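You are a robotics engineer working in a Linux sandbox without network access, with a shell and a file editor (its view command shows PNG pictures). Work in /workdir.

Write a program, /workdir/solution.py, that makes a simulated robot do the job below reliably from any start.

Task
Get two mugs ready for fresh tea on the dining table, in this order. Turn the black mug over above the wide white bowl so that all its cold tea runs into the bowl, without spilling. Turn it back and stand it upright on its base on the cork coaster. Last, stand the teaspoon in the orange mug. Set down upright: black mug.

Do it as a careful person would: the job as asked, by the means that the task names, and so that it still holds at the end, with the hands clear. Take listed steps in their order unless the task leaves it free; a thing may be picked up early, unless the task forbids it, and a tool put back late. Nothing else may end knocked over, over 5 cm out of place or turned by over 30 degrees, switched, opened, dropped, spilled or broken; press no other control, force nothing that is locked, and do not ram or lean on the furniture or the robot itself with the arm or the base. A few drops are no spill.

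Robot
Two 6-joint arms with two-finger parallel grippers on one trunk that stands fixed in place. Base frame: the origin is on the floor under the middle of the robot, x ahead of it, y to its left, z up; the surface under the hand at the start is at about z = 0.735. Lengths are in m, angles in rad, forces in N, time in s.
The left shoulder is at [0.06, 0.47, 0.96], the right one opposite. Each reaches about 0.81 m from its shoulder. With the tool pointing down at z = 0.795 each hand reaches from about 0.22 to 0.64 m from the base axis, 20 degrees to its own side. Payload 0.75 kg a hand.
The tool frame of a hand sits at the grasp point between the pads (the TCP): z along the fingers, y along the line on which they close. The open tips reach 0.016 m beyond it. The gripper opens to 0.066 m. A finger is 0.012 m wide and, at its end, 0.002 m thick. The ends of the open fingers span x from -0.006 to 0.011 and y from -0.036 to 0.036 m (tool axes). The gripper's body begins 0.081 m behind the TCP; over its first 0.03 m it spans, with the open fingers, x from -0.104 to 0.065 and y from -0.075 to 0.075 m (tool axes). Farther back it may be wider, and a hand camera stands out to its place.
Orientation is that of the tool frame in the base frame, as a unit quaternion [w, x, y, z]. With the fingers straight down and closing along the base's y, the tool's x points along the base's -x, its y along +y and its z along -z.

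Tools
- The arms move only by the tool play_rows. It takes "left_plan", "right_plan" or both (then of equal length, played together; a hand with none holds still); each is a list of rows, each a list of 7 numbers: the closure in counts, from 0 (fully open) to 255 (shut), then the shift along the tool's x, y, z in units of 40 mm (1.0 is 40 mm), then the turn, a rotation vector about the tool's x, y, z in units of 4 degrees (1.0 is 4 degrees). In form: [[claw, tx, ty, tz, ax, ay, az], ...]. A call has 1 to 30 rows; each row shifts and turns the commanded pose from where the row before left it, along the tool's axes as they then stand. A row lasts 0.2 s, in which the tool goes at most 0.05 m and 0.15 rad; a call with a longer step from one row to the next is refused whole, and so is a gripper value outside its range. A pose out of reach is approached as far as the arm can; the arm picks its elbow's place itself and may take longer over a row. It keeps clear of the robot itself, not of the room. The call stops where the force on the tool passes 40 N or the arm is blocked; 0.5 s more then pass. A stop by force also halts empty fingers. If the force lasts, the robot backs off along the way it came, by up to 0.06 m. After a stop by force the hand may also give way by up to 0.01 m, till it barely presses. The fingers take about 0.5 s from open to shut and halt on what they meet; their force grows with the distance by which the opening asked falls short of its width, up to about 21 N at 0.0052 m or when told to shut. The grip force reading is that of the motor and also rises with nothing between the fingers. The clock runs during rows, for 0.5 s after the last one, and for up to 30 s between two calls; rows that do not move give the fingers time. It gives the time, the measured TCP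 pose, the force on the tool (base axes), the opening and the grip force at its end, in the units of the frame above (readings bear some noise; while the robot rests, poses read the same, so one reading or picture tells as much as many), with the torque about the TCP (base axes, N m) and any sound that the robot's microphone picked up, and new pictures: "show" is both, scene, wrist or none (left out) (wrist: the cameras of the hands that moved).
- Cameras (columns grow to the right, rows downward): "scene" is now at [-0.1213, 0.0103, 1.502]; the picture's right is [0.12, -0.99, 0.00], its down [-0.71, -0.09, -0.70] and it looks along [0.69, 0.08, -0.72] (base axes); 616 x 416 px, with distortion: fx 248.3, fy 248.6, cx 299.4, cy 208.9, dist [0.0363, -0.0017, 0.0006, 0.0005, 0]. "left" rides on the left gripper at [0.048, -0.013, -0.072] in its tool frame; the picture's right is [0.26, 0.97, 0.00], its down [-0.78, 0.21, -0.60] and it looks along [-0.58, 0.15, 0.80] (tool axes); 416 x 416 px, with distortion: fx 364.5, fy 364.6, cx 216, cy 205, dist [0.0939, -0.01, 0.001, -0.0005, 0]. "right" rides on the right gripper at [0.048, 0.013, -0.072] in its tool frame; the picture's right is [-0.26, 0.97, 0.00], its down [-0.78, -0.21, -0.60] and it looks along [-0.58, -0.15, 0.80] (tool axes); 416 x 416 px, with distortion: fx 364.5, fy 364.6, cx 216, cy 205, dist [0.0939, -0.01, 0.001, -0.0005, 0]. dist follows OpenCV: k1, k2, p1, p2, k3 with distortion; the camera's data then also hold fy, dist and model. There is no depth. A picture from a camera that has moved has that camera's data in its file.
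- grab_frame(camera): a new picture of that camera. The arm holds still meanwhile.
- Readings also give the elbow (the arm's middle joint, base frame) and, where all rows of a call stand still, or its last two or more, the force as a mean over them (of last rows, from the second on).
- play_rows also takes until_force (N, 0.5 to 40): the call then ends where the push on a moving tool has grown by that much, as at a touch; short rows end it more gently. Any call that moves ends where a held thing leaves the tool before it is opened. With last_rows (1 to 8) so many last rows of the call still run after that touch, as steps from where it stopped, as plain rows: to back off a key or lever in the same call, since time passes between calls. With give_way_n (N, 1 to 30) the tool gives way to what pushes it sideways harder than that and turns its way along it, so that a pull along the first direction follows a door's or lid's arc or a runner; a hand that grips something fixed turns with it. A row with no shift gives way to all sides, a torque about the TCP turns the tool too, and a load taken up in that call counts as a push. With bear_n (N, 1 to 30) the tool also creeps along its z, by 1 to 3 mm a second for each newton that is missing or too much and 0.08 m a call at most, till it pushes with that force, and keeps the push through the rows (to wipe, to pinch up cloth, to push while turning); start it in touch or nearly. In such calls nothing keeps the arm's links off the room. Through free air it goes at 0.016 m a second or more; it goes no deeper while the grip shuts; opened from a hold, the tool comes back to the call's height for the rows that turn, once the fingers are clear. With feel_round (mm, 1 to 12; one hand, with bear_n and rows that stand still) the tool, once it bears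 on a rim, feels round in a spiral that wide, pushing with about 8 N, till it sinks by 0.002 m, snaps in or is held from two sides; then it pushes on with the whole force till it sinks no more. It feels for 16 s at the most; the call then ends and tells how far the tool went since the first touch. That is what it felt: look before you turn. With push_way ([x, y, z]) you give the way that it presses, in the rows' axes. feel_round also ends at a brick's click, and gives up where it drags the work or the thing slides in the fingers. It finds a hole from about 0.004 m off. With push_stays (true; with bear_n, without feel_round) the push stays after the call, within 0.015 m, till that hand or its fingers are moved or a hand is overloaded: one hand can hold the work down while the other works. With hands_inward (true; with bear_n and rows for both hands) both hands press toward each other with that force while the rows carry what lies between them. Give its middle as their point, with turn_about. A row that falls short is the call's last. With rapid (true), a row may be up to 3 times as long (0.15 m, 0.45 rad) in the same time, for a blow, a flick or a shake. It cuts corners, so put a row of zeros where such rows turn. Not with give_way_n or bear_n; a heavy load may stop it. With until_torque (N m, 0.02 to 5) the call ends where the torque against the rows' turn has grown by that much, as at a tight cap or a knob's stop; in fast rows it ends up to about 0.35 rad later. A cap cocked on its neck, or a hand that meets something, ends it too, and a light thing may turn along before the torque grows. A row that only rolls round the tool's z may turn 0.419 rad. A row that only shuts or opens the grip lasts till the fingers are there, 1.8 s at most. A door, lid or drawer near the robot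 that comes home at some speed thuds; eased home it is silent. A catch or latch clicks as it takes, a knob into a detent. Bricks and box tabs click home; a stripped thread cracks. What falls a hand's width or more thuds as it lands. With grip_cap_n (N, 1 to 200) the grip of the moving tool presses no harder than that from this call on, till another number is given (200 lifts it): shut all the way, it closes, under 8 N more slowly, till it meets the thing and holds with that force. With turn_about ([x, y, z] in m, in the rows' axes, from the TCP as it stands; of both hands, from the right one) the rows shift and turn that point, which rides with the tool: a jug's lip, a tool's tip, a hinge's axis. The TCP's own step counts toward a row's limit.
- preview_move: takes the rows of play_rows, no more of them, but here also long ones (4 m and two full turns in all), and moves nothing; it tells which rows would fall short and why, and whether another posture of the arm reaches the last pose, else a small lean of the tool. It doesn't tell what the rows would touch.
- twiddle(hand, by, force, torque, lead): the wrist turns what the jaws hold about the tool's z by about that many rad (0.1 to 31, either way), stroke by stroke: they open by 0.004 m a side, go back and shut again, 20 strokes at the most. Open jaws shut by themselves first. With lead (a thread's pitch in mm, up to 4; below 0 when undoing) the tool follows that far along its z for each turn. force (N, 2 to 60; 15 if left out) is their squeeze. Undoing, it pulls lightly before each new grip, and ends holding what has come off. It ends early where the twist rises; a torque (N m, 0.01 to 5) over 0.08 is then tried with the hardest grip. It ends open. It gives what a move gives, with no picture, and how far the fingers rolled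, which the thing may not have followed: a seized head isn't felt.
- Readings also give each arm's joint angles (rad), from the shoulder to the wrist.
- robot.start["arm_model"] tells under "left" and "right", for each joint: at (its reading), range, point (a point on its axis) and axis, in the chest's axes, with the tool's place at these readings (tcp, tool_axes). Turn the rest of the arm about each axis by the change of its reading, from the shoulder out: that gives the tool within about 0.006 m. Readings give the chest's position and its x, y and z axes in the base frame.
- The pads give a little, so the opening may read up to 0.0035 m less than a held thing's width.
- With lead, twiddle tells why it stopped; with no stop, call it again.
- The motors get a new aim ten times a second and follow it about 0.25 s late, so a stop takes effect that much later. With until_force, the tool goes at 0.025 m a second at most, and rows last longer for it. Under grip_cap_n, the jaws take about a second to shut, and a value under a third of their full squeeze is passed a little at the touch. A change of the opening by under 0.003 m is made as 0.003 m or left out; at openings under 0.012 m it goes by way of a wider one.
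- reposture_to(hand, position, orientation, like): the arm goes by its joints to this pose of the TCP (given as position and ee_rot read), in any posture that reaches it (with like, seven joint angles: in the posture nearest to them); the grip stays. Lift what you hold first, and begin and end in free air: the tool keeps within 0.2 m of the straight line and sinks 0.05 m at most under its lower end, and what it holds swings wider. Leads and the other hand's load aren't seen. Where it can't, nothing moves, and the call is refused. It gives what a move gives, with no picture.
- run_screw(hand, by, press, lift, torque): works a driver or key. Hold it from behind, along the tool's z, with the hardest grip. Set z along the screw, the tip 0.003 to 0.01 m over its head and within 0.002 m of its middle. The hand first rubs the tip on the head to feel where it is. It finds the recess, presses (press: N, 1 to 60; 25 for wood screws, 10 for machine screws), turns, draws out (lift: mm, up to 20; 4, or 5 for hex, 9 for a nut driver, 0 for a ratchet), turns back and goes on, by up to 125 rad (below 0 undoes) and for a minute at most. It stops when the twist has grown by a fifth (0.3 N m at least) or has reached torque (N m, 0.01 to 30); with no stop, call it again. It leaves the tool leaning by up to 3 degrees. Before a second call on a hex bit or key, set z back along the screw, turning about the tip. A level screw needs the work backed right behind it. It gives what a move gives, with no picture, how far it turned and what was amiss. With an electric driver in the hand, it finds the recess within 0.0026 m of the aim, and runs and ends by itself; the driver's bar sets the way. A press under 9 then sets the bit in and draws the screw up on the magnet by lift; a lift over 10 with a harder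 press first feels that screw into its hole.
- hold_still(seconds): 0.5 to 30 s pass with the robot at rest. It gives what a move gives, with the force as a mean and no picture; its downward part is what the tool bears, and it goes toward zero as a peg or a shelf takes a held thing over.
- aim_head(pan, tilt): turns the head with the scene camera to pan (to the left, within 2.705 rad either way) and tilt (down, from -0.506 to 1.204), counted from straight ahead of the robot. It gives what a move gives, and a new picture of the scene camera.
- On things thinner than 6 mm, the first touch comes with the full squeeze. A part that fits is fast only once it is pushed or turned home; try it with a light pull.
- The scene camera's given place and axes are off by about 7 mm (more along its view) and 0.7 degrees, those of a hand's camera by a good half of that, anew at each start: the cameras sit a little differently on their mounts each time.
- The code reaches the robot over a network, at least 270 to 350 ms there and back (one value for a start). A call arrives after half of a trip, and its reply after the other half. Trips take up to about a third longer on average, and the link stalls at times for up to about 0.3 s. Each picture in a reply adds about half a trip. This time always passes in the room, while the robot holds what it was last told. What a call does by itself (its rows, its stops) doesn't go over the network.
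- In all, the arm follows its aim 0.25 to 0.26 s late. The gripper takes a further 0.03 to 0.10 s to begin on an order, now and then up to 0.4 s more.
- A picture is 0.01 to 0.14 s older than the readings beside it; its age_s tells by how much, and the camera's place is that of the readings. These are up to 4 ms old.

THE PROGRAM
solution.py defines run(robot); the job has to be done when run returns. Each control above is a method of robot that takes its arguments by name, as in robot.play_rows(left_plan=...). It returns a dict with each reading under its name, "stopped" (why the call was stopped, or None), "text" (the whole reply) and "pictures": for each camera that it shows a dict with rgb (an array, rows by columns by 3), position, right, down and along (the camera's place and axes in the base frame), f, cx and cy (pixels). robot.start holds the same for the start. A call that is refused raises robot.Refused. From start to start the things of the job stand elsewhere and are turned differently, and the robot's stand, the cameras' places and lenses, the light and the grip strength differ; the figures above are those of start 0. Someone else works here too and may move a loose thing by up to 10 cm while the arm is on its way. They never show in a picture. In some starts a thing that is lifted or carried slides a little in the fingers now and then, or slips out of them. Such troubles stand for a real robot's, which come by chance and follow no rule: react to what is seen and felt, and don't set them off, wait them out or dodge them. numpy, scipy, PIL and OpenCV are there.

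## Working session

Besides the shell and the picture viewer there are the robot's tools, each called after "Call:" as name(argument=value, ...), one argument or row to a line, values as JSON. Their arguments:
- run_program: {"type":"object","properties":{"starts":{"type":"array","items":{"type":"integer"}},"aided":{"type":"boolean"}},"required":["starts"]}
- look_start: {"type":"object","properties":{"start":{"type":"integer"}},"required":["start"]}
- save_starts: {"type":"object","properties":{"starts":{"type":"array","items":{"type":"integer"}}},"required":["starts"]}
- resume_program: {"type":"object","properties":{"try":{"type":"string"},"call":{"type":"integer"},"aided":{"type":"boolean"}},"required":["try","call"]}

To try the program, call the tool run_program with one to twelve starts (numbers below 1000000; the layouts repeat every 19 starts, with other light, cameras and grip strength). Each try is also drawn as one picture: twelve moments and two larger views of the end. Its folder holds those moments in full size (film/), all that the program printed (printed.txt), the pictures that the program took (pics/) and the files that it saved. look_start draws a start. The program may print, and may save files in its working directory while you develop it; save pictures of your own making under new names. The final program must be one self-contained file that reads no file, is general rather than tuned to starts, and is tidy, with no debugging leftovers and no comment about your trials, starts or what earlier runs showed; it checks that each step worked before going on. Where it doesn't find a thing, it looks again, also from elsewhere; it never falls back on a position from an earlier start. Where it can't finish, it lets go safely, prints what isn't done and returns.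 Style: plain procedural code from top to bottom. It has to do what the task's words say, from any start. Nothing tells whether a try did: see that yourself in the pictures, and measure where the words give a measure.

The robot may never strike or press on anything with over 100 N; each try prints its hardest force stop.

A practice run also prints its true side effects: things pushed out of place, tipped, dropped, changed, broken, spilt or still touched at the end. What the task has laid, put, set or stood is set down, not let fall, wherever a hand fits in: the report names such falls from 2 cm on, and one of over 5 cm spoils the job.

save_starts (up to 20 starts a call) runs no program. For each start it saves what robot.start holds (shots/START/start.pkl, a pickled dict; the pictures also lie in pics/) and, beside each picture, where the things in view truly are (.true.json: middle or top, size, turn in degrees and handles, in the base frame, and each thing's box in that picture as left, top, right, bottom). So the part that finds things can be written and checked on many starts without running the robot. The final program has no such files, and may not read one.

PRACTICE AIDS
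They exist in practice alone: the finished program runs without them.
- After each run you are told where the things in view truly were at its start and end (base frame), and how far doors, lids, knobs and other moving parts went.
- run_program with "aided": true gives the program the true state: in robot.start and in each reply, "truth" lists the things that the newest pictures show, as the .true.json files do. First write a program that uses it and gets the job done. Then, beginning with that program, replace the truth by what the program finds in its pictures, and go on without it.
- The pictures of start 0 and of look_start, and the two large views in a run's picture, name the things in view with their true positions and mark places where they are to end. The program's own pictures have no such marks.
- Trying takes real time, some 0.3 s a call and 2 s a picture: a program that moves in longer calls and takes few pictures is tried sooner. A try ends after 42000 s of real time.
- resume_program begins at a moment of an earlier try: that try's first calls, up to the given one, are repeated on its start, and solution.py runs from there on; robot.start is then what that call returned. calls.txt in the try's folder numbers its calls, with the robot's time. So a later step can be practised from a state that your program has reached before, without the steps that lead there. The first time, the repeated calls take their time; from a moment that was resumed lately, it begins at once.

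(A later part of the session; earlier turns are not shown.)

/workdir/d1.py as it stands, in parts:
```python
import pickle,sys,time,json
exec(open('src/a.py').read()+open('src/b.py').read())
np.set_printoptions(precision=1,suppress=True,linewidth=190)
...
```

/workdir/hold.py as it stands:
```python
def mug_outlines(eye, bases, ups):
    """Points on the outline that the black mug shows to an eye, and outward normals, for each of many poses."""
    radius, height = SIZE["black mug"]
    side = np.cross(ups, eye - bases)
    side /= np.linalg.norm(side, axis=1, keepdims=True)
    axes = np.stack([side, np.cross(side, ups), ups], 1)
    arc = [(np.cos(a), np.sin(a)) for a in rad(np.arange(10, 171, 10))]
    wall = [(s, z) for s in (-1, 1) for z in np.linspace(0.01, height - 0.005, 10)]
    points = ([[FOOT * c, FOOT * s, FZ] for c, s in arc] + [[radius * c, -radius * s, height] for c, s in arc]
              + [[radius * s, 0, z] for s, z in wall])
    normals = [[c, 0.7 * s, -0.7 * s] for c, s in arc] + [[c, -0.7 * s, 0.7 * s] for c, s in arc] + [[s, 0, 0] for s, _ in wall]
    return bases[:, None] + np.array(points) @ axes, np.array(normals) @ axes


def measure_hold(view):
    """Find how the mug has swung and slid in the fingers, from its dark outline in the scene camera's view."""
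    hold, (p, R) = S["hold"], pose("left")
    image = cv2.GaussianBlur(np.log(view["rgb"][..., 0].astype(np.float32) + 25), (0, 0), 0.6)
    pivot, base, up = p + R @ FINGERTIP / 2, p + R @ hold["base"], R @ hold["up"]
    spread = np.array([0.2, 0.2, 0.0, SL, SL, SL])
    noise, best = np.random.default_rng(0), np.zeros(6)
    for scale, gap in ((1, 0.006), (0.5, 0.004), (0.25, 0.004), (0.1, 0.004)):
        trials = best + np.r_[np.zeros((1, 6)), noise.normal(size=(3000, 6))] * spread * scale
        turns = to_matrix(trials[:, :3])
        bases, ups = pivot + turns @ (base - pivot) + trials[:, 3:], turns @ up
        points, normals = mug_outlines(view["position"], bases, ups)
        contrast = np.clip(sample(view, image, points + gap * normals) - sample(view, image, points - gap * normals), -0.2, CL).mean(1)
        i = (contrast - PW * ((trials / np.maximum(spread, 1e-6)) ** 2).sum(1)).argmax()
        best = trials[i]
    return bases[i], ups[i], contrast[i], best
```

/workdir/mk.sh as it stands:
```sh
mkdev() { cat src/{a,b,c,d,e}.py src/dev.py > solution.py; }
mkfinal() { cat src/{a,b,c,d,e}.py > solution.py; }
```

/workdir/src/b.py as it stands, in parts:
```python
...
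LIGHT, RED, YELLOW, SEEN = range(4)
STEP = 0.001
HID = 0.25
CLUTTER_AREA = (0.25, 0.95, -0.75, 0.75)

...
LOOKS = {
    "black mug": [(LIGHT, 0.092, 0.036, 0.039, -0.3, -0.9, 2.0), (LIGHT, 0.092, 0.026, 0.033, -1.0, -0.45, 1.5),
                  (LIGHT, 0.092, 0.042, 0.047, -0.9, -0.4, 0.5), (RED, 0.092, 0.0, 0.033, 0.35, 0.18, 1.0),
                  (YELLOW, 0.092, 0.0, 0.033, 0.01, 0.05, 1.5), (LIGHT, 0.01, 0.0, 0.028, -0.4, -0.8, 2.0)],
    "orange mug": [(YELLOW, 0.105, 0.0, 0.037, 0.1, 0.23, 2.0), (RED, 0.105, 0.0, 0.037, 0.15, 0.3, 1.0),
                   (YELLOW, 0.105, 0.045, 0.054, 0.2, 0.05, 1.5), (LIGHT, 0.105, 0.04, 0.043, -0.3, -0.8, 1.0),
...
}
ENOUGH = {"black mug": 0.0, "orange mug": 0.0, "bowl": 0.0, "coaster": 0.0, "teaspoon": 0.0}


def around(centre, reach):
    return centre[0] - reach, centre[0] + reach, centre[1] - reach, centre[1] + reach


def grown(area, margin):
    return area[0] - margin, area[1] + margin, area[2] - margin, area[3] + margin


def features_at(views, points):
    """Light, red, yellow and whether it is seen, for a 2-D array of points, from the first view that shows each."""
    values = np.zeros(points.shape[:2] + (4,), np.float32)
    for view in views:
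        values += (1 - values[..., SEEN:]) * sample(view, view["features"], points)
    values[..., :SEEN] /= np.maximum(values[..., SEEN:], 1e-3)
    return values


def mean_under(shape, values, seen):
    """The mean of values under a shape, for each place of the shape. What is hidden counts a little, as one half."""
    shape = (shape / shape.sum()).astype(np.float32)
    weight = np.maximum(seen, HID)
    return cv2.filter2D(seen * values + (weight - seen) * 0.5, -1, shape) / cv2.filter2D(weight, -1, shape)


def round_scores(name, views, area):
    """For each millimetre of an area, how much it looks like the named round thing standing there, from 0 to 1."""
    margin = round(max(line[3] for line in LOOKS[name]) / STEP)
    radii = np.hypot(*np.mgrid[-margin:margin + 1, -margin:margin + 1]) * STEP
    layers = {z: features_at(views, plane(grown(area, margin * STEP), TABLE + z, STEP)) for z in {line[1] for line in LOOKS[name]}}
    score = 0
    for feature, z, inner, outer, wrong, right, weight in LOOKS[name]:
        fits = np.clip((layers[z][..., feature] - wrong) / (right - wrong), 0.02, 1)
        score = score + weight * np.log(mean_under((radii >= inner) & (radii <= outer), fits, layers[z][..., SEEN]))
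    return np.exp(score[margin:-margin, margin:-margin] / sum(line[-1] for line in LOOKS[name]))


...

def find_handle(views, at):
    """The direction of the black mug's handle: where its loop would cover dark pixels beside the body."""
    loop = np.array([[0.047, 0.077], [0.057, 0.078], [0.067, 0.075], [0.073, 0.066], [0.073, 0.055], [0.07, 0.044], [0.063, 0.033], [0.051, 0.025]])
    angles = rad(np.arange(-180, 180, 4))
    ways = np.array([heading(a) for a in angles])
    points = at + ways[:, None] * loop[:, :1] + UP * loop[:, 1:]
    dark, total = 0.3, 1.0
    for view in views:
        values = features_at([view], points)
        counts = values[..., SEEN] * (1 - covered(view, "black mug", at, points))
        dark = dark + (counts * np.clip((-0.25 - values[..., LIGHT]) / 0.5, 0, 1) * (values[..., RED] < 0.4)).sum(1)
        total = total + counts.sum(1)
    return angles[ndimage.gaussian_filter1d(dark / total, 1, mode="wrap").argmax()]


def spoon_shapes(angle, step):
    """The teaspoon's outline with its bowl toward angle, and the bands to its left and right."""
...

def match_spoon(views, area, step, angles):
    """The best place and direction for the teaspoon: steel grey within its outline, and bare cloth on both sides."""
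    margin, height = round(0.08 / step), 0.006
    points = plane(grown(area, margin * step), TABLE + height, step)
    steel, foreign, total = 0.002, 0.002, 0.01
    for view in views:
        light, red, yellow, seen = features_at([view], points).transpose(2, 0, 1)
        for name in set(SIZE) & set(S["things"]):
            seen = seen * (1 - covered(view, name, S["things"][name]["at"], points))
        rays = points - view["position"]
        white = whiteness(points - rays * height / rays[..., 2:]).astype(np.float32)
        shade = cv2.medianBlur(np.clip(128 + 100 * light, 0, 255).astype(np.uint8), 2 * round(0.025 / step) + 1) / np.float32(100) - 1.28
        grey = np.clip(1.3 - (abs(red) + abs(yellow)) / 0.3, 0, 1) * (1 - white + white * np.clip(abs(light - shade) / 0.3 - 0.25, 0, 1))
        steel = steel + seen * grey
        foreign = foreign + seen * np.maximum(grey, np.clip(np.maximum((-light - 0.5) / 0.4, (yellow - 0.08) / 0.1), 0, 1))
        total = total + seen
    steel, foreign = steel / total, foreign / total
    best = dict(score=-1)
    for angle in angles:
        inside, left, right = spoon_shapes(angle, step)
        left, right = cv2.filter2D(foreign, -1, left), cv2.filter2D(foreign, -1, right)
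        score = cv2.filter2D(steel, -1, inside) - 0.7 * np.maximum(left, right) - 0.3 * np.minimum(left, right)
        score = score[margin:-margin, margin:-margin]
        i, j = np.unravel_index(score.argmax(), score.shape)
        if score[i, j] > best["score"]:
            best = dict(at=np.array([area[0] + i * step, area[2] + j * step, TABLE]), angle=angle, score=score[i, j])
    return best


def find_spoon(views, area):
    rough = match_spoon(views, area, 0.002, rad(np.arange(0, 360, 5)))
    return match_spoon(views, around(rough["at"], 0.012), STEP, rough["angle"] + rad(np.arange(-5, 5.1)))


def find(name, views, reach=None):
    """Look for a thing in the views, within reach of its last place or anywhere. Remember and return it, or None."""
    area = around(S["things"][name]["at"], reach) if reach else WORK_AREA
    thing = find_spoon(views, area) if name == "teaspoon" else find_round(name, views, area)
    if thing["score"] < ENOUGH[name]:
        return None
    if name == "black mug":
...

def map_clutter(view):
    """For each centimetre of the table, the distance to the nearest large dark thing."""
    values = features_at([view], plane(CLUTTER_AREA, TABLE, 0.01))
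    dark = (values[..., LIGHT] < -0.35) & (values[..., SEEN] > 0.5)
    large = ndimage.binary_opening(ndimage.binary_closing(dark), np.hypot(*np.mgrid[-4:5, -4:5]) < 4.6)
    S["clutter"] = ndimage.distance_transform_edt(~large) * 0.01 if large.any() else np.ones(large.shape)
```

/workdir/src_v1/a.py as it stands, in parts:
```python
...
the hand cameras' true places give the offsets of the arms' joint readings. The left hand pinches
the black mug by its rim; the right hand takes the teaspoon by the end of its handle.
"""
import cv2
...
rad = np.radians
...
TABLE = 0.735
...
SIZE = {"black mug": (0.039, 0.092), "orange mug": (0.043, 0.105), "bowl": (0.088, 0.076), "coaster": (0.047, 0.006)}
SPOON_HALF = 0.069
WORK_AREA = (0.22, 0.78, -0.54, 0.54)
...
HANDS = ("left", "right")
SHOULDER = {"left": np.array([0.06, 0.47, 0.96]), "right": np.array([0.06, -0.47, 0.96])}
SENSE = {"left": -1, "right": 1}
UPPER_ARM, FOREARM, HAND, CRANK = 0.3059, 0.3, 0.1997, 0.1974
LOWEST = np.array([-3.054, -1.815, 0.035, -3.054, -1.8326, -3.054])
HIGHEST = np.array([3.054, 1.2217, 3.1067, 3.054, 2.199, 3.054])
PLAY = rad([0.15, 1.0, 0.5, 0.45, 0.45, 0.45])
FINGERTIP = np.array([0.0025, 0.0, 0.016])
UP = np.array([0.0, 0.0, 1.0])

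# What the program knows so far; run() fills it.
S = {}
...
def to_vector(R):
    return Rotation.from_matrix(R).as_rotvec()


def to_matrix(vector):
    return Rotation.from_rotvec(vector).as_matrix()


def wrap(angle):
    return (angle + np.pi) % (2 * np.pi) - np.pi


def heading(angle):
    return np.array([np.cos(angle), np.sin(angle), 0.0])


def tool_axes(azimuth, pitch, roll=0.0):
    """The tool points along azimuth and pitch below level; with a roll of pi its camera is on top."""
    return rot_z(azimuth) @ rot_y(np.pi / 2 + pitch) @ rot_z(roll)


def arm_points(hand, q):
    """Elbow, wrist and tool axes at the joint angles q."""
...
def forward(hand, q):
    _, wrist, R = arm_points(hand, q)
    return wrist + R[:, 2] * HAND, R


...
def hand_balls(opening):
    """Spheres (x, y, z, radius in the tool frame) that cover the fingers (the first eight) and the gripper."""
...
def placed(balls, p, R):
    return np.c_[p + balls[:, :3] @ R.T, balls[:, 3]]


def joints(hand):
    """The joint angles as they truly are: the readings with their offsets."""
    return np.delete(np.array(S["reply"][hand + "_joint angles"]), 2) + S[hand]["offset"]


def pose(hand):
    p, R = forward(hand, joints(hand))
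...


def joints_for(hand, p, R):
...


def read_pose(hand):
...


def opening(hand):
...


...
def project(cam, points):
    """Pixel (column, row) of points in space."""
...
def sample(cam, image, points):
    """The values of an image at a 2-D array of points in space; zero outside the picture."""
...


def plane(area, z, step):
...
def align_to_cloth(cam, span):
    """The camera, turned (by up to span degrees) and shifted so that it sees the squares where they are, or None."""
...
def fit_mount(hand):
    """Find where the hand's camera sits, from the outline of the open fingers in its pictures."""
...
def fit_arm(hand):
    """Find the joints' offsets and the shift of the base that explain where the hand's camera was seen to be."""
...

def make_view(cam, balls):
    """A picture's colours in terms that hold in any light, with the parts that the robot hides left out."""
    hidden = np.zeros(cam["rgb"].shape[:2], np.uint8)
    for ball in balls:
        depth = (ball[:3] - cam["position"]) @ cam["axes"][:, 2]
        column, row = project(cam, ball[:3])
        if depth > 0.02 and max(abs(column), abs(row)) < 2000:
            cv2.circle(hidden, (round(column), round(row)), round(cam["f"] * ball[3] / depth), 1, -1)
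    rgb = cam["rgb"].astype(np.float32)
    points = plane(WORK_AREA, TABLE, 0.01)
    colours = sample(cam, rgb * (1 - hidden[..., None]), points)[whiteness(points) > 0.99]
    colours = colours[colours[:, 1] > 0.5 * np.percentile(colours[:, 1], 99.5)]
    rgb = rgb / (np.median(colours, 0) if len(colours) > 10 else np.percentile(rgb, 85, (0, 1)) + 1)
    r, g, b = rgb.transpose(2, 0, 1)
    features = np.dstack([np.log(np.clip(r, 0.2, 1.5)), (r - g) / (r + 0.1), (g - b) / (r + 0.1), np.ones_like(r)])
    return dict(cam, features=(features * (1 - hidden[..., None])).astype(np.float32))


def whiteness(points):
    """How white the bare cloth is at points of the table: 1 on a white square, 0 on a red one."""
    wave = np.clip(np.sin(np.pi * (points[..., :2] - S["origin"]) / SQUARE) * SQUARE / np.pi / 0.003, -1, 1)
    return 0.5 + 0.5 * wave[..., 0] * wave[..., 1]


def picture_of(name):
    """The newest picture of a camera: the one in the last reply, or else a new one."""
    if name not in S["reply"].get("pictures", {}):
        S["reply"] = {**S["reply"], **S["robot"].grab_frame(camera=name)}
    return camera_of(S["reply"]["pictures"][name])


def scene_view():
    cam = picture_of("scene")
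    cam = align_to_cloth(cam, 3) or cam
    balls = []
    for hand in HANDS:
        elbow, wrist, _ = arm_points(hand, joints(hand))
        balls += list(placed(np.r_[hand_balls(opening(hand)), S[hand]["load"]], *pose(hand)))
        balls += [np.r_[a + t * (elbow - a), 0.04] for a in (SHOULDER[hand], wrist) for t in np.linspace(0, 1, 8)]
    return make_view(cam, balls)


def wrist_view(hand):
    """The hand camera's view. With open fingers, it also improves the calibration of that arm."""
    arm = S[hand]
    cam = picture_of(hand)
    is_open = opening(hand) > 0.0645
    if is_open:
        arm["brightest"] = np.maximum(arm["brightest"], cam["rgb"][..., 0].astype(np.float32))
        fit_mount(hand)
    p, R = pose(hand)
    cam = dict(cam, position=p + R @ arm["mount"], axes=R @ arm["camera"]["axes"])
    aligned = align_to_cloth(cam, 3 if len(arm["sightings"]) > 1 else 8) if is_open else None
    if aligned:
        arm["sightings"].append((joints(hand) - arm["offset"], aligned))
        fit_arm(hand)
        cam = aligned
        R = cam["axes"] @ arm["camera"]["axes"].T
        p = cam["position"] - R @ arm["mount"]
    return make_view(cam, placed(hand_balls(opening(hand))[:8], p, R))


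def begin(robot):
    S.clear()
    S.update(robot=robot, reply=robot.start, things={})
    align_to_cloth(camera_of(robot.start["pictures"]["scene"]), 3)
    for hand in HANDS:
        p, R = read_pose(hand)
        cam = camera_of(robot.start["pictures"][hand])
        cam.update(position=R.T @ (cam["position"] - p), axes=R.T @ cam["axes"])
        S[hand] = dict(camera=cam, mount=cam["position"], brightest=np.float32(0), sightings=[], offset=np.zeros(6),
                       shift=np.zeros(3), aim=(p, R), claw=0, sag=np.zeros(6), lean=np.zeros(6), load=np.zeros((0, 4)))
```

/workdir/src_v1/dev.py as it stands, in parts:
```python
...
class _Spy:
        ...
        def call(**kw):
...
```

View /workdir/v/m.png

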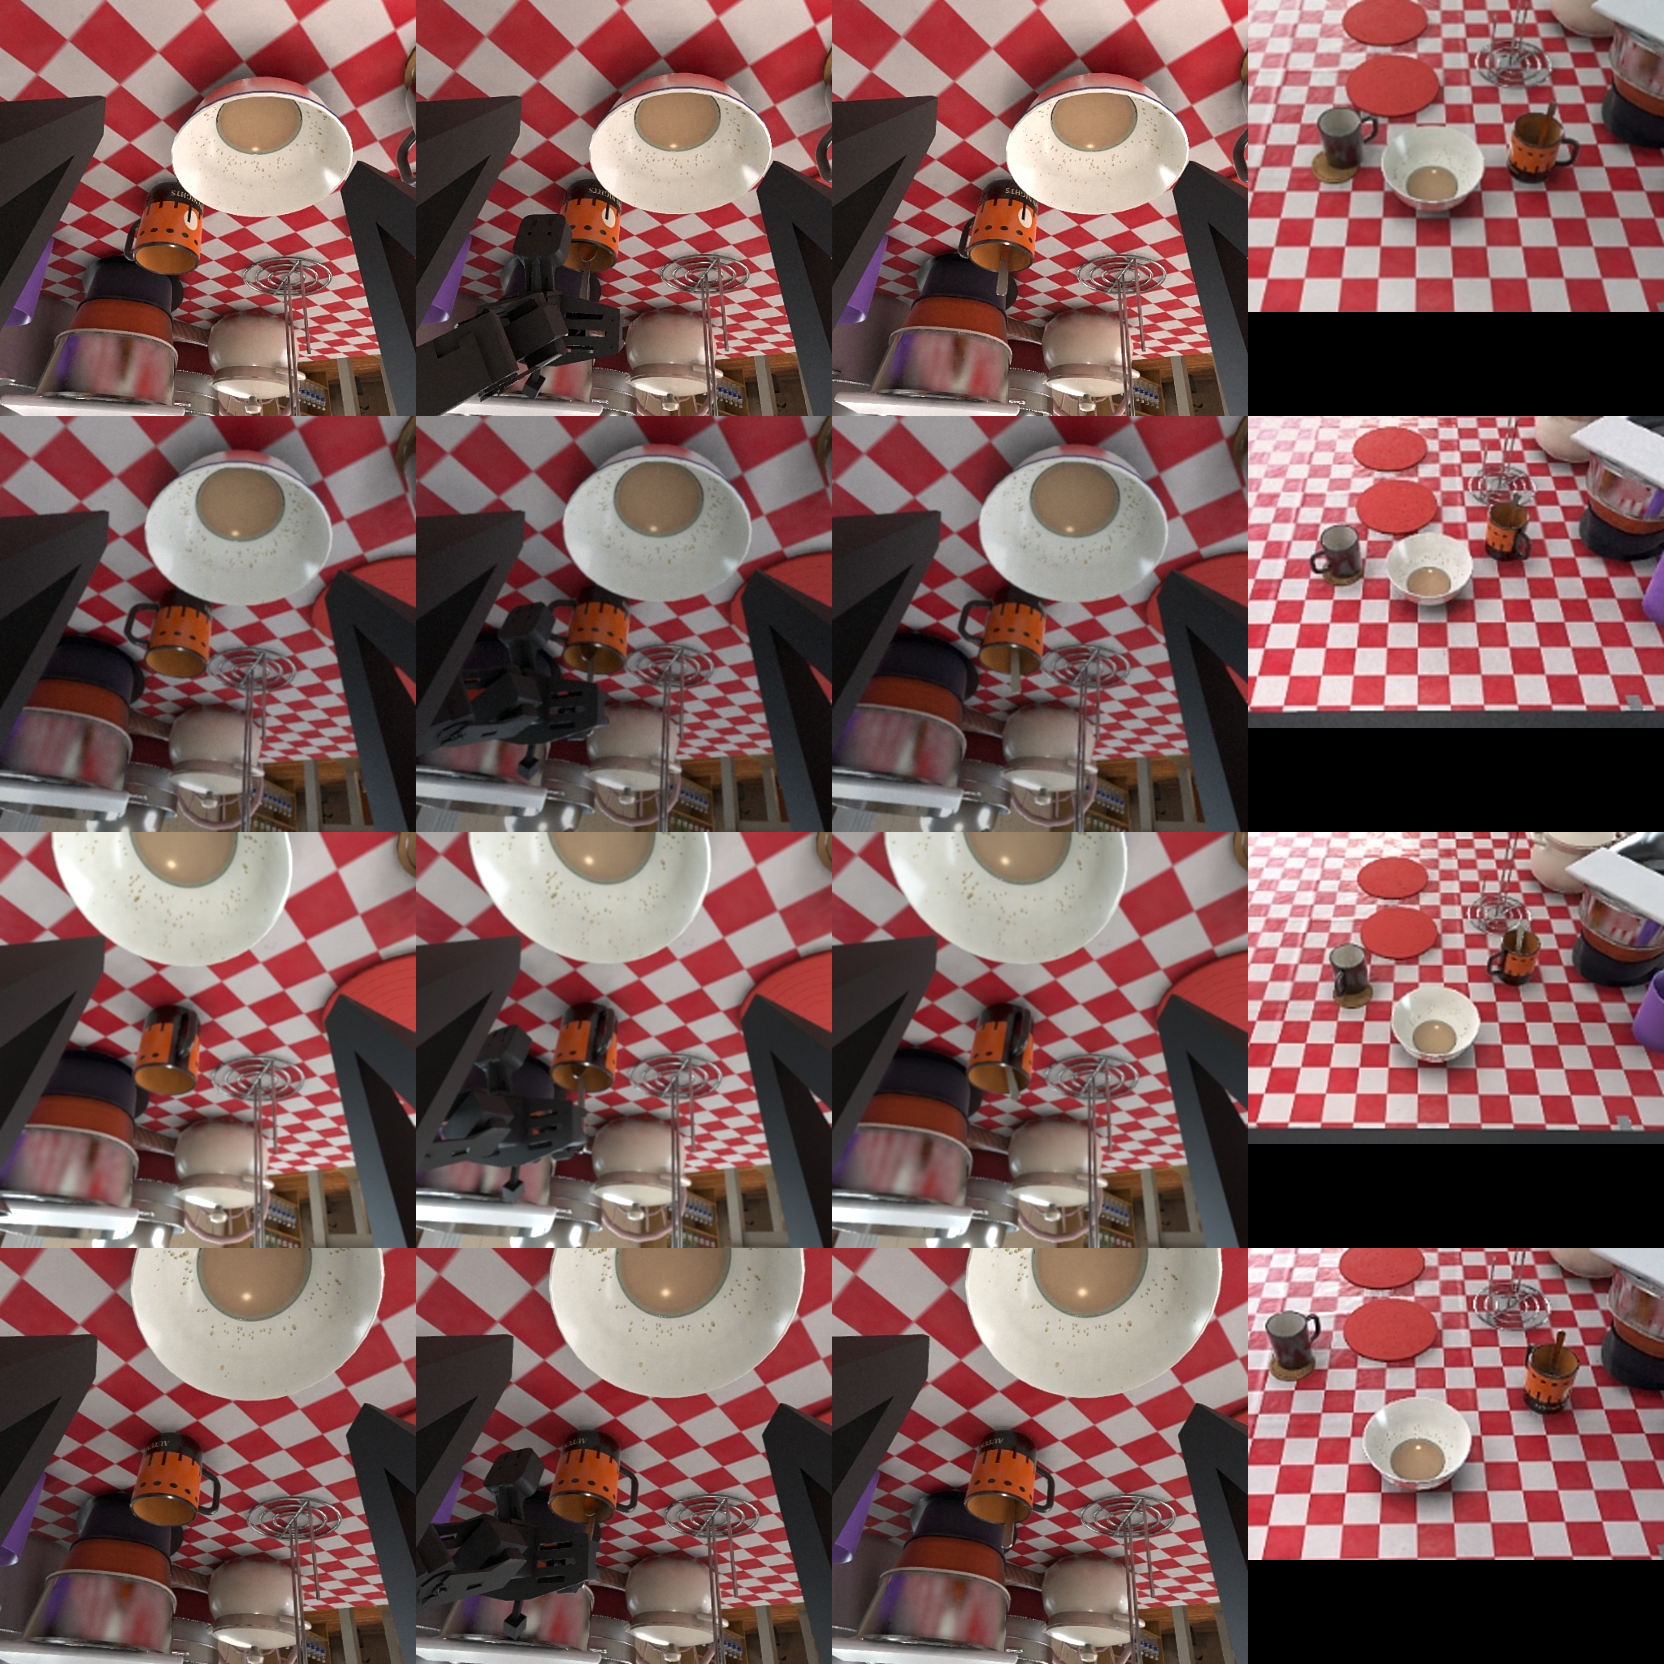

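```bash
cd /workdir; rm -rf src_v2; cp -r src src_v2; python - <<'E'
import re
a=open('src/a.py').read()
def sub(s,old,new):
    assert s.count(old)==1,(s.count(old),old); return s.replace(old,new)
a=sub(a,"PLAY = rad([0.15, 1.0, 0.5, 0.45, 0.45, 0.45])\n","PLAY = rad([0.15, 1.15, 0.5, 0.45, 0.45, 0.45])\nEASY_REACH = 0.54\n")
a=sub(a,'''the black mug by its rim; the right hand takes the teaspoon by the end of its handle.
''','''the black mug by its rim; the right hand takes the teaspoon by the end of its handle. While one
hand works, the other one watches with its camera.
''')
i=a.index('def make_view'); j=a.index('def whiteness')
a=a[:i]+'''def arm_balls(hand):
    """Spheres that cover an arm and its gripper."""
    elbow, wrist, _ = arm_points(hand, joints(hand))
    links = [np.r_[end + t * (elbow - end), 0.04] for end in (SHOULDER[hand], wrist) for t in np.linspace(0, 1, 8)]
    return np.r_[placed(hand_balls(opening(hand)), *pose(hand)), links]


def clear_of(cam, balls):
    """An image that is 0 where one of the spheres shows, and 1 elsewhere."""
    clear = np.ones(cam["rgb"].shape[:2], np.float32)
    for ball in balls:
        depth = (ball[:3] - cam["position"]) @ cam["axes"][:, 2]
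        column, row = project(cam, ball[:3])
        if depth > 0.02 and max(abs(column), abs(row)) < 2000:
            cv2.circle(clear, (round(column), round(row)), round(cam["f"] * ball[3] / depth), 0, -1)
    return clear


def make_view(cam, balls):
    """A picture's colours in terms that hold in any light, without the robot (given as spheres) and what it holds."""
    clear = clear_of(cam, balls)
    seen = clear * clear_of(cam, np.concatenate([placed(S[hand]["load"], *pose(hand)) for hand in HANDS]))
    rgb = cam["rgb"].astype(np.float32)
    points = plane(WORK_AREA, TABLE, 0.01)
    colours = sample(cam, rgb * seen[..., None], points)[whiteness(points) > 0.99]
    colours = colours[colours[:, 1] > 0.5 * np.percentile(colours[:, 1], 99.5)]
    rgb = rgb / (np.median(colours, 0) if len(colours) > 10 else np.percentile(rgb, 85, (0, 1)) + 1)
    r, g, b = rgb.transpose(2, 0, 1)
    features = np.dstack([np.log(np.clip(r, 0.2, 1.5)), (r - g) / (r + 0.1), (g - b) / (r + 0.1), np.ones_like(r)])
    return dict(cam, clear=clear, features=(features * seen[..., None]).astype(np.float32))


'''+a[j:]
i=a.index('def scene_view'); j=a.index('def begin')
a=a[:i]+'''def scene_view():
    cam = picture_of("scene")
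    return make_view(align_to_cloth(cam, 3) or cam, np.r_[arm_balls("left"), arm_balls("right")])


def wrist_view(hand):
    """The hand camera's view. With open fingers, it also improves the calibration of that arm."""
    arm = S[hand]
    cam = picture_of(hand)
    is_open = opening(hand) > 0.0645
    if is_open:
        arm["brightest"] = np.maximum(arm["brightest"], cam["rgb"][..., 0].astype(np.float32))
        fit_mount(hand)
    p, R = pose(hand)
    cam = dict(cam, position=p + R @ arm["mount"], axes=R @ arm["camera"]["axes"])
    aligned = align_to_cloth(cam, 3 if len(arm["sightings"]) > 1 else 8) if is_open else None
    if aligned:
        q = joints(hand) - arm["offset"]
        arm["sightings"] = [old for old in arm["sightings"] if abs(old[0] - q).max() > 0.01] + [(q, aligned)]
        fit_arm(hand)
        cam = aligned
        R = cam["axes"] @ arm["camera"]["axes"].T
        p = cam["position"] - R @ arm["mount"]
    return make_view(cam, np.r_[placed(hand_balls(opening(hand))[:8], p, R), arm_balls(OTHER[hand])])


def both_views(hand):
    return [wrist_view(hand), scene_view()]


'''+a[j:]
a=sub(a,'SHOULDER = {','OTHER = {"left": "right", "right": "left"}\nSHOULDER = {')
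a=sub(a,'''        S["reply"] = {**S["reply"], **S["robot"].grab_frame(camera=name)}
''','''        call("grab_frame", camera=name)
''')
a=sub(a,'''def joints(hand):''','''def call(control, **arguments):
    S["reply"] = {**S["reply"], "pictures": {}, **getattr(S["robot"], control)(**arguments)}


def joints(hand):''')
a=sub(a,'load=np.zeros((0, 4)))','load=NOTHING)')
a=sub(a,'UP = np.array([0.0, 0.0, 1.0])\n','UP = np.array([0.0, 0.0, 1.0])\nNOTHING = np.zeros((0, 4))\n')
open('src/a.py','w').write(a)

b=open('src/b.py').read()
b=sub(b,'HID = 0.25\n','')
b=sub(b,'np.maximum(seen, HID)','np.maximum(seen, 0.25)')
b=sub(b,'''ENOUGH = {"black mug": 0.0, "orange mug": 0.0, "bowl": 0.0, "coaster": 0.0, "teaspoon": 0.0}
''','''
# For each thing: the score at which it counts as found, the hand that has to get to it, and that hand's range.
WANTED = {"black mug": (0.7, "left", 0.72), "orange mug": (0.68, "right", 0.78), "bowl": (0.8, "left", 0.82),
          "coaster": (0.8, "left", 0.72), "teaspoon": (0.3, "right", 0.65)}
''')
b=sub(b,'''def features_at(views, points):
    """Light, red, yellow and whether it is seen, for a 2-D array of points, from the first view that shows each."""
    values = np.zeros(points.shape[:2] + (4,), np.float32)
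    for view in views:
        values += (1 - values[..., SEEN:]) * sample(view, view["features"], points)
''','''def tall_things():
    return [name for name in ("black mug", "orange mug", "bowl") if name in S["things"]]


def covered(view, name, at, points):
    """Which points lie, in a view, within the outline of the named round thing standing at `at`."""
    radius, height = SIZE[name]
    rims = [at + (radius + 0.003) * heading(angle) + UP * z for angle in rad(np.arange(0, 360, 15)) for z in (0, height)]
    outline = np.zeros(view["rgb"].shape[:2], np.float32)
    cv2.fillConvexPoly(outline, cv2.convexHull(np.clip(project(view, np.array(rims)), -2000, 2000).round().astype(np.int32)), 1)
    return sample(view, outline, points)


def features_at(views, points, in_the_way=()):
    """Light, red, yellow and whether it is seen, for a 2-D array of points, from the first view that shows each."""
    values = np.zeros(points.shape[:2] + (4,), np.float32)
    for view in views:
        shown = sample(view, view["features"], points)
        for name in in_the_way:
            shown *= 1 - covered(view, name, S["things"][name]["at"], points)[..., None]
        values += (1 - values[..., SEEN:]) * shown
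''')
i=b.index('def round_scores'); j=b.index('def find_handle')
b=b[:i]+'''def best_place(name, scores, points, margin):
    """The point with the highest score, leaving out a margin and what is out of the hand's range."""
    _, hand, limit = WANTED[name]
    scores, points = scores[margin:-margin, margin:-margin], points[margin:-margin, margin:-margin]
    scores = np.where(np.hypot(points[..., 0] - SHOULDER[hand][0], points[..., 1] - SHOULDER[hand][1]) < limit, scores, -1)
    best = np.unravel_index(scores.argmax(), scores.shape)
    return dict(at=points[best].copy(), score=scores[best])


def find_round(name, views, area, floor):
    """The place that looks most like the named round thing standing at the height floor, with a score from 0 to 1."""
    margin = round(max(line[3] for line in LOOKS[name]) / STEP)
    radii = np.hypot(*np.mgrid[-margin:margin + 1, -margin:margin + 1]) * STEP
    points = plane(grown(area, margin * STEP), floor, STEP)
    in_the_way = tall_things() if name == "coaster" else ()
    layers = {z: features_at(views, points + UP * z, in_the_way) for z in {line[1] for line in LOOKS[name]}}
    total = 0
    for feature, z, inner, outer, wrong, right, weight in LOOKS[name]:
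        fits = np.clip((layers[z][..., feature] - wrong) / (right - wrong), 0.02, 1)
        total = total + weight * np.log(mean_under((radii >= inner) & (radii <= outer), fits, layers[z][..., SEEN]))
    return best_place(name, np.exp(total / sum(line[-1] for line in LOOKS[name])), points, margin)


'''+b[j:]
i=b.index('def match_spoon'); j=b.index('def map_clutter')
b=b[:i]+'''def match_spoon(views, area, step, angles):
    """The best place and direction for the teaspoon: steel grey within its outline, and bare cloth on both sides."""
    margin, height = round(0.08 / step), 0.006
    table = plane(grown(area, margin * step), TABLE, step)
    points = table + UP * height
    steel, foreign, total = 0.002, 0.002, 0.01
    for view in views:
        light, red, yellow, seen = features_at([view], points).transpose(2, 0, 1)
        for name in tall_things():
            seen = seen * (1 - covered(view, name, S["things"][name]["at"], points))
        rays = points - view["position"]
        white = whiteness(points - rays * height / rays[..., 2:]).astype(np.float32)
        shade = cv2.medianBlur(np.clip(128 + 100 * light, 0, 255).astype(np.uint8), 2 * round(0.025 / step) + 1) / np.float32(100) - 1.28
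        grey = np.clip(1.3 - (abs(red) + abs(yellow)) / 0.3, 0, 1) * (1 - white + white * np.clip(abs(light - shade) / 0.3 - 0.25, 0, 1))
        steel = steel + seen * grey
        foreign = foreign + seen * np.maximum(grey, np.clip(np.maximum((-light - 0.5) / 0.4, (yellow - 0.08) / 0.1), 0, 1))
        total = total + seen
    steel, foreign = steel / total, foreign / total
    places = []
    for angle in angles:
        inside, left, right = spoon_shapes(angle, step)
        left, right = cv2.filter2D(foreign, -1, left), cv2.filter2D(foreign, -1, right)
        scores = cv2.filter2D(steel, -1, inside) - 0.7 * np.maximum(left, right) - 0.3 * np.minimum(left, right)
        places.append(dict(best_place("teaspoon", scores, table, margin), angle=angle))
    return max(places, key=lambda place: place["score"])


def find_spoon(views, area):
    rough = match_spoon(views, area, 0.002, rad(np.arange(0, 360, 5)))
    return match_spoon(views, around(rough["at"], 0.012), STEP, rough["angle"] + rad(np.arange(-5, 5.1)))


def find(name, views, near=False):
    """Look for a thing in the views, near its last place or anywhere. Remember and return it, or None."""
    last = S["things"].get(name, dict(at=UP * TABLE))["at"]
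    area = around(last, 0.13) if near else WORK_AREA
    thing = find_spoon(views, area) if name == "teaspoon" else find_round(name, views, area, last[2])
    if thing["score"] < WANTED[name][0] * (0.86 if near else 1):
        return None
    if name == "black mug":
        thing["angle"] = find_handle(views, thing["at"])
    S["things"][name] = thing
    return thing


'''+b[j:]
b=b.rstrip('\n')+'''


def mug_outlines(eye, bases, ups):
    """Points on the outline that the black mug shows to an eye, and outward normals, for each of many poses."""
    radius, height = SIZE["black mug"]
    side = np.cross(ups, eye - bases)
    side /= np.linalg.norm(side, axis=1, keepdims=True)
    axes = np.stack([side, np.cross(side, ups), ups], 1)
    arc = [(np.cos(angle), np.sin(angle)) for angle in rad(np.arange(10, 171, 10))]
    wall = [(s, z) for s in (-1, 1) for z in np.linspace(0.01, height - 0.005, 10)]
    points = ([[0.036 * c, 0.036 * s, 0.002] for c, s in arc] + [[radius * c, -radius * s, height] for c, s in arc]
              + [[radius * s, 0, z] for s, z in wall])
    normals = [[c, 0.7 * s, -0.7 * s] for c, s in arc] + [[c, -0.7 * s, 0.7 * s] for c, s in arc] + [[s, 0, 0] for s, _ in wall]
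    return bases[:, None] + np.array(points) @ axes, np.array(normals) @ axes


def match_held_mug(views, pivot, base, up):
    """The turn about the pivot, and the new place of its base, that fit the held mug to its dark outline."""
    images = [cv2.GaussianBlur(np.log(view["rgb"][..., 0].astype(np.float32) + 25), (0, 0), 0.6) for view in views]
    spread = np.array([0.2, 0.2, 1e-6, 0.004, 0.004, 0.004])
    noise, best = np.random.default_rng(0), np.zeros(6)
    for scale, gap in ((1, 0.006), (0.5, 0.004), (0.25, 0.004), (0.1, 0.004)):
        trials = best + np.r_[np.zeros((1, 6)), noise.normal(size=(3000, 6))] * spread * scale
        turns = to_matrix(trials[:, :3])
        bases = pivot + turns @ (base - pivot) + trials[:, 3:]
        score = -0.004 * ((trials / spread) ** 2).sum(1)
        for view, image in zip(views, images):
            points, normals = mug_outlines(view["position"], bases, turns @ up)
            outside, inside = points + gap * normals, points - gap * normals
            contrast = np.clip(sample(view, image, outside) - sample(view, image, inside), -0.2, 0.7)
            seen = sample(view, view["clear"], outside) * sample(view, view["clear"], inside)
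            score += (seen * contrast + (1 - seen) * 0.3).mean(1)
        i = score.argmax()
        best = trials[i]
    return turns[i], bases[i]


def shows_tea(views, at):
    """Whether the bottom of the white bowl at `at` is brown."""
    values = features_at(views, plane(around(at, 0.025), TABLE + 0.02, 0.002))
    return ((values[..., YELLOW] > 0.11) * values[..., SEEN]).sum() > 0.25 * values[..., SEEN].sum()


def shows_spoon(before, after, at):
    """Whether a handle has come to lean on the rim of the orange mug at `at`, between two views from one place."""
    line = np.linspace([0.026, 0.085], [0.044, 0.125], 9)
    points = at + np.array([heading(angle) for angle in rad(np.arange(0, 360, 4))])[:, None] * line[:, :1] + UP * line[:, 1:]
    old, new = features_at([before], points), features_at([after], points)
    change = np.minimum(abs(new - old)[..., :SEEN].sum(-1), 0.6) * old[..., SEEN] * new[..., SEEN]
    return change.mean(1).max() > 0.2


'''
open('src/b.py','w').write(b)
E
cat > src/c.py <<'E'
# ---------------------------------------------------------------- moving

def play(hand, poses):
    """Command a hand through poses, given as its readings would give them."""
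    arm = S[hand]
    p, R = arm["aim"]
    rows, aims = [], []
    for p2, R2 in poses:
        turn = to_vector(R.T @ R2)
        count = int(max(np.linalg.norm(p2 - p) / 0.045, np.linalg.norm(turn) / 0.14)) + 1
        for i in range(count):
            shift = (R @ to_matrix(turn * i / count)).T @ (p2 - p) / count
            rows.append([arm["claw"]] + np.r_[shift / 0.04, turn / count / rad(4)].tolist())
            aims.append((p + (p2 - p) * (i + 1) / count, R @ to_matrix(turn * (i + 1) / count)))
        p, R = p2, R2
    for i in range(0, len(rows), 30):
        call("play_rows", **{hand + "_plan": rows[i:i + 30]})
        if S["reply"]["stopped"]:
            arm.update(aim=read_pose(hand), sag=np.zeros(6), lean=np.zeros(6))
            raise RuntimeError(f"the {hand} arm was stopped ({S['reply']['stopped']})")
        arm["aim"] = aims[i:i + 30][-1]


def set_claw(hand, claw):
    S[hand]["claw"] = claw
    play(hand, [S[hand]["aim"]] * 3)


def follow(hand, path, learn=True):
    """Take the joints along a path, commanding ahead of it by their sag and play. The sag is learnt at the end."""
    arm = S[hand]
    before, poses = joints(hand), []
    for q in path:
        arm["lean"] = np.clip(arm["lean"] + (q - before) / 0.005, -1, 1)
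        poses.append(forward(hand, np.clip(q - arm["offset"] + arm["sag"] + PLAY * arm["lean"], LOWEST + 0.02, HIGHEST - 0.02)))
        before = q
    play(hand, poses)
    if learn:
        arm["sag"] = np.clip(arm["sag"] + np.clip(path[-1] - joints(hand), -0.03, 0.03), -0.09, 0.09)


def relax(hand):
    """Stop pushing, and stay in place."""
    S[hand]["lean"] = np.zeros(6)
    follow(hand, [joints(hand)], learn=False)


def joint_path(hand, poses):
    """The joint angles for a list of poses, without jumps from the present ones."""
    path = [joints(hand)]
    for p, R in poses:
        path.append(path[-1] + wrap(joints_for(hand, p, R) - path[-1]))
    return path[1:]


def between(start, end, speed):
    """Poses on the straight way from one pose to another, speed (m) or a tenth of a radian apart."""
    (p, R), (p2, R2) = start, end
    turn = to_vector(R.T @ R2)
    count = int(max(np.linalg.norm(p2 - p) / speed, np.linalg.norm(turn) / 0.1)) + 1
    return [(p + (p2 - p) * t, R @ to_matrix(turn * t)) for t in np.arange(1, count + 1) / count]


def bearing(hand, at):
    return np.arctan2(at[1] - SHOULDER[hand][1], at[0] - SHOULDER[hand][0])


def wrist_from_shoulder(hand, p, R):
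    return p - R[:, 2] * HAND - S[hand]["shift"] - SHOULDER[hand]


def reach_of(hand, p, R):
    return np.linalg.norm(wrist_from_shoulder(hand, p, R))


def within_reach(hand, p, R, limit=EASY_REACH):
    """The position p, drawn level toward the shoulder until the wrist is within the limit."""
    wrist = wrist_from_shoulder(hand, p, R)
    level = np.hypot(wrist[0], wrist[1])
    excess = max(0, level - np.sqrt(max(limit ** 2 - wrist[2] ** 2, 0.01)))
    return p - np.r_[wrist[:2], 0] / level * excess


def above(hand, p, R, height):
    """The position at a height above p, drawn in where the arm would have to stretch farther than for p."""
    return within_reach(hand, p + UP * height, R, max(EASY_REACH, reach_of(hand, p, R)))


def go_straight(hand, p, R, speed=0.025, within=0.01):
    """Move in a straight line, and make up for what the soft joints fall short."""
    path = joint_path(hand, between(pose(hand), (p, R), speed))
    follow(hand, path)
    for _ in range(3):
        if np.linalg.norm(pose(hand)[0] - p) < within:
            break
        follow(hand, path[-1:])


def swing(hand, p, R):
    """Go to a pose by turning all joints evenly; for long ways high above the table."""
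    start, end = joints(hand), joints_for(hand, p, R)
    count = int(abs(end - start).max() / 0.12) + 1
    follow(hand, [start + (end - start) * t for t in np.arange(1, count + 1) / count])


def rise(hand, height):
    p, R = pose(hand)
    if p[2] < height - 0.015:
        go_straight(hand, above(hand, p, R, height - p[2]), R, 0.02, 0.02)


def lower_to_touch(hand, p, R, beyond):
    """Go down in short steps toward a pose, and at most beyond it, until the hand is held up and its push grows."""
    free = 8.0
    for z in np.arange(pose(hand)[0][2] - 0.0025, p[2] - beyond, -0.0025):
        before = pose(hand)[0][2]
        follow(hand, joint_path(hand, [(np.r_[p[:2], z], R)]), learn=False)
        push = S["reply"][hand + "_ft_force"][2]
        if before - pose(hand)[0][2] > 0.0015:
            free = min(push, 9.0)
        elif push > free + 3.5:
            return relax(hand)
    raise RuntimeError(f"the {hand} hand did not touch down")


def loaded(hand):
    return len(S[hand]["load"]) > 0


def grips(hand):
    """Whether the shut fingers bear on something."""
    return 0.002 < opening(hand) < 0.02 and S["reply"][hand + "_grasp_force"] > 8


def check_grip(hand):
    if not grips(hand):
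        raise RuntimeError(f"the {hand} hand has no grip")


def release(hand, way):
    """Open the fingers half way, and move off."""
    S[hand]["load"] = NOTHING
    set_claw(hand, 130)
    p, R = pose(hand)
    go_straight(hand, p + way, R, 0.012, 0.03)


def park(hand):
    """Take the empty hand up and out of the scene camera's view."""
    rise(hand, 1.0)
    S[hand]["claw"] = 0
    swing(hand, SHOULDER[hand] + [0.21, 0.0, 0.19], tool_axes(0, np.pi / 2))


def watch(hand, at):
    """Point the empty hand's camera at a place, from that hand's own side."""
    azimuth = bearing(hand, at)
    R = tool_axes(azimuth, rad(72))
    out = max(np.linalg.norm((at - SHOULDER[hand])[:2]) - 0.38, 0.2)
    rise(hand, 1.0)
    swing(hand, SHOULDER[hand] + out * heading(azimuth) + UP * 0.055, R)


# ---------------------------------------------------------------- rating poses

def clearance(balls, ignore=None):
    """How far each sphere is from the mugs and the bowl on the table, and from the robot's own platform."""
    x, y, z, r = np.moveaxis(balls, -1, 0)
    gap = np.maximum(x - 0.18, z - 0.84)
    for name in tall_things():
        if name != ignore:
            at, (radius, height) = S["things"][name]["at"], SIZE[name]
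            aside = np.hypot(x - at[0], y - at[1]) - radius - (0.04 if "mug" in name else 0)
            over = z - at[2] - height
            gap = np.minimum(gap, np.where((aside > 0) & (over > 0), np.hypot(aside, over), np.maximum(aside, over)))
    return gap - r


def crowding(hand, p, R, ignore=None, width=0.035):
    """A cost for the hand coming near anything. The clutter's height isn't known, so it is taken to widen upward."""
    balls = placed(hand_balls(width), p, R)
    cells = (balls[:, :2] - CLUTTER_AREA[::2]).T / 0.01
    clutter = ndimage.map_coordinates(S["clutter"], cells, order=1, mode="nearest") - balls[:, 3] - 0.3 * (balls[:, 2] - TABLE)
    gap = min(clearance(balls, ignore).min(), (balls[8:, 2] - balls[8:, 3]).min() - TABLE)
    return (max(0, 0.025 - gap) / 0.008) ** 2 + (max(0, 0.04 - clutter.min()) / 0.035) ** 2


def strain(hand, p, R, limit=EASY_REACH):
    """A cost for an arm stretched beyond the limit, a straight wrist and joints near their ends."""
    q = joints_for(hand, p, R) - S[hand]["offset"]
    room = np.minimum(q - LOWEST, HIGHEST - q).min()
    return ((max(0, reach_of(hand, p, R) - limit) / 0.012) ** 2 + (max(0, rad(25) - q[4]) / rad(4)) ** 2
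            + (max(0, rad(12) - room) / rad(2)) ** 2)


E
cat > src/d.py <<'E'
# ---------------------------------------------------------------- looking

def search(name):
    """Find a thing: with the scene camera, again with the hands out of the way, then from elsewhere."""
    if find(name, [scene_view()]):
        return S["things"][name]
    for hand in HANDS:
        if loaded(hand):
            rise(hand, TABLE + 0.2)
            aside = joints(hand) * [0, 1, 1, 1, 1, 1]
            follow(hand, list(np.linspace(joints(hand), aside, 20)[1:]))
        else:
            park(hand)
    for pan in (0.3, -0.3, 0.0):
        call("aim_head", pan=pan, tilt=0.87)
        if find(name, [scene_view()]):
            return S["things"][name]
    for hand in HANDS:
        if not loaded(hand):
            for x, y in ((0.33, 0.25), (0.33, 0.05), (0.48, 0.05), (0.48, 0.22)):
                swing(hand, np.array([x, -SENSE[hand] * y, 1.06]), tool_axes(0, rad(105)))
                thing = find(name, [wrist_view(hand)])
                if thing:
                    break
            park(hand)
            if thing:
                return thing
    raise RuntimeError(f"the {name} was not found")


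def still_there(name, views, shift, turn=np.pi):
    """Look at a thing again, note its place, and tell whether that is the same as before."""
    before = S["things"][name]
    now = find(name, views, near=True) or find(name, views)
    if not now:
        raise RuntimeError(f"the {name} is out of sight")
    return np.linalg.norm(now["at"] - before["at"]) <= shift and abs(wrap(now.get("angle", 0) - before.get("angle", 0))) <= turn


def survey():
    for hand in HANDS:
        wrist_view(hand)
        park(hand)
    call("aim_head", pan=0.0, tilt=0.87)
    map_clutter(scene_view())
    for name in ("bowl", "black mug", "orange mug", "coaster", "teaspoon"):
        search(name)


# ---------------------------------------------------------------- holding the black mug

PINCH_PITCH = rad(65)
PINCH_DEPTH = 0.027


def pinch_pose(at, azimuth, side):
    """The left hand's pose with the rim of the mug at `at` between its fingers; side 1 is the mug's left."""
    R = tool_axes(azimuth, PINCH_PITCH, np.pi)
    tip = at + side * 0.036 * heading(azimuth + np.pi / 2) + 0.008 * heading(azimuth) + UP * (SIZE["black mug"][1] - PINCH_DEPTH)
    return tip - R @ FINGERTIP, R


def pinch_azimuths(at, side):
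    """The wrist has the roll to turn the mug over only if the hand points off the arm's plane, away from the pinch."""
    return bearing("left", at) - side * rad(np.arange(15, 165, 5))


def choose_pinch(mug):
    options = []
    for side in (1, -1):
        for azimuth in pinch_azimuths(mug["at"], side):
            p, R = pinch_pose(mug["at"], azimuth, side)
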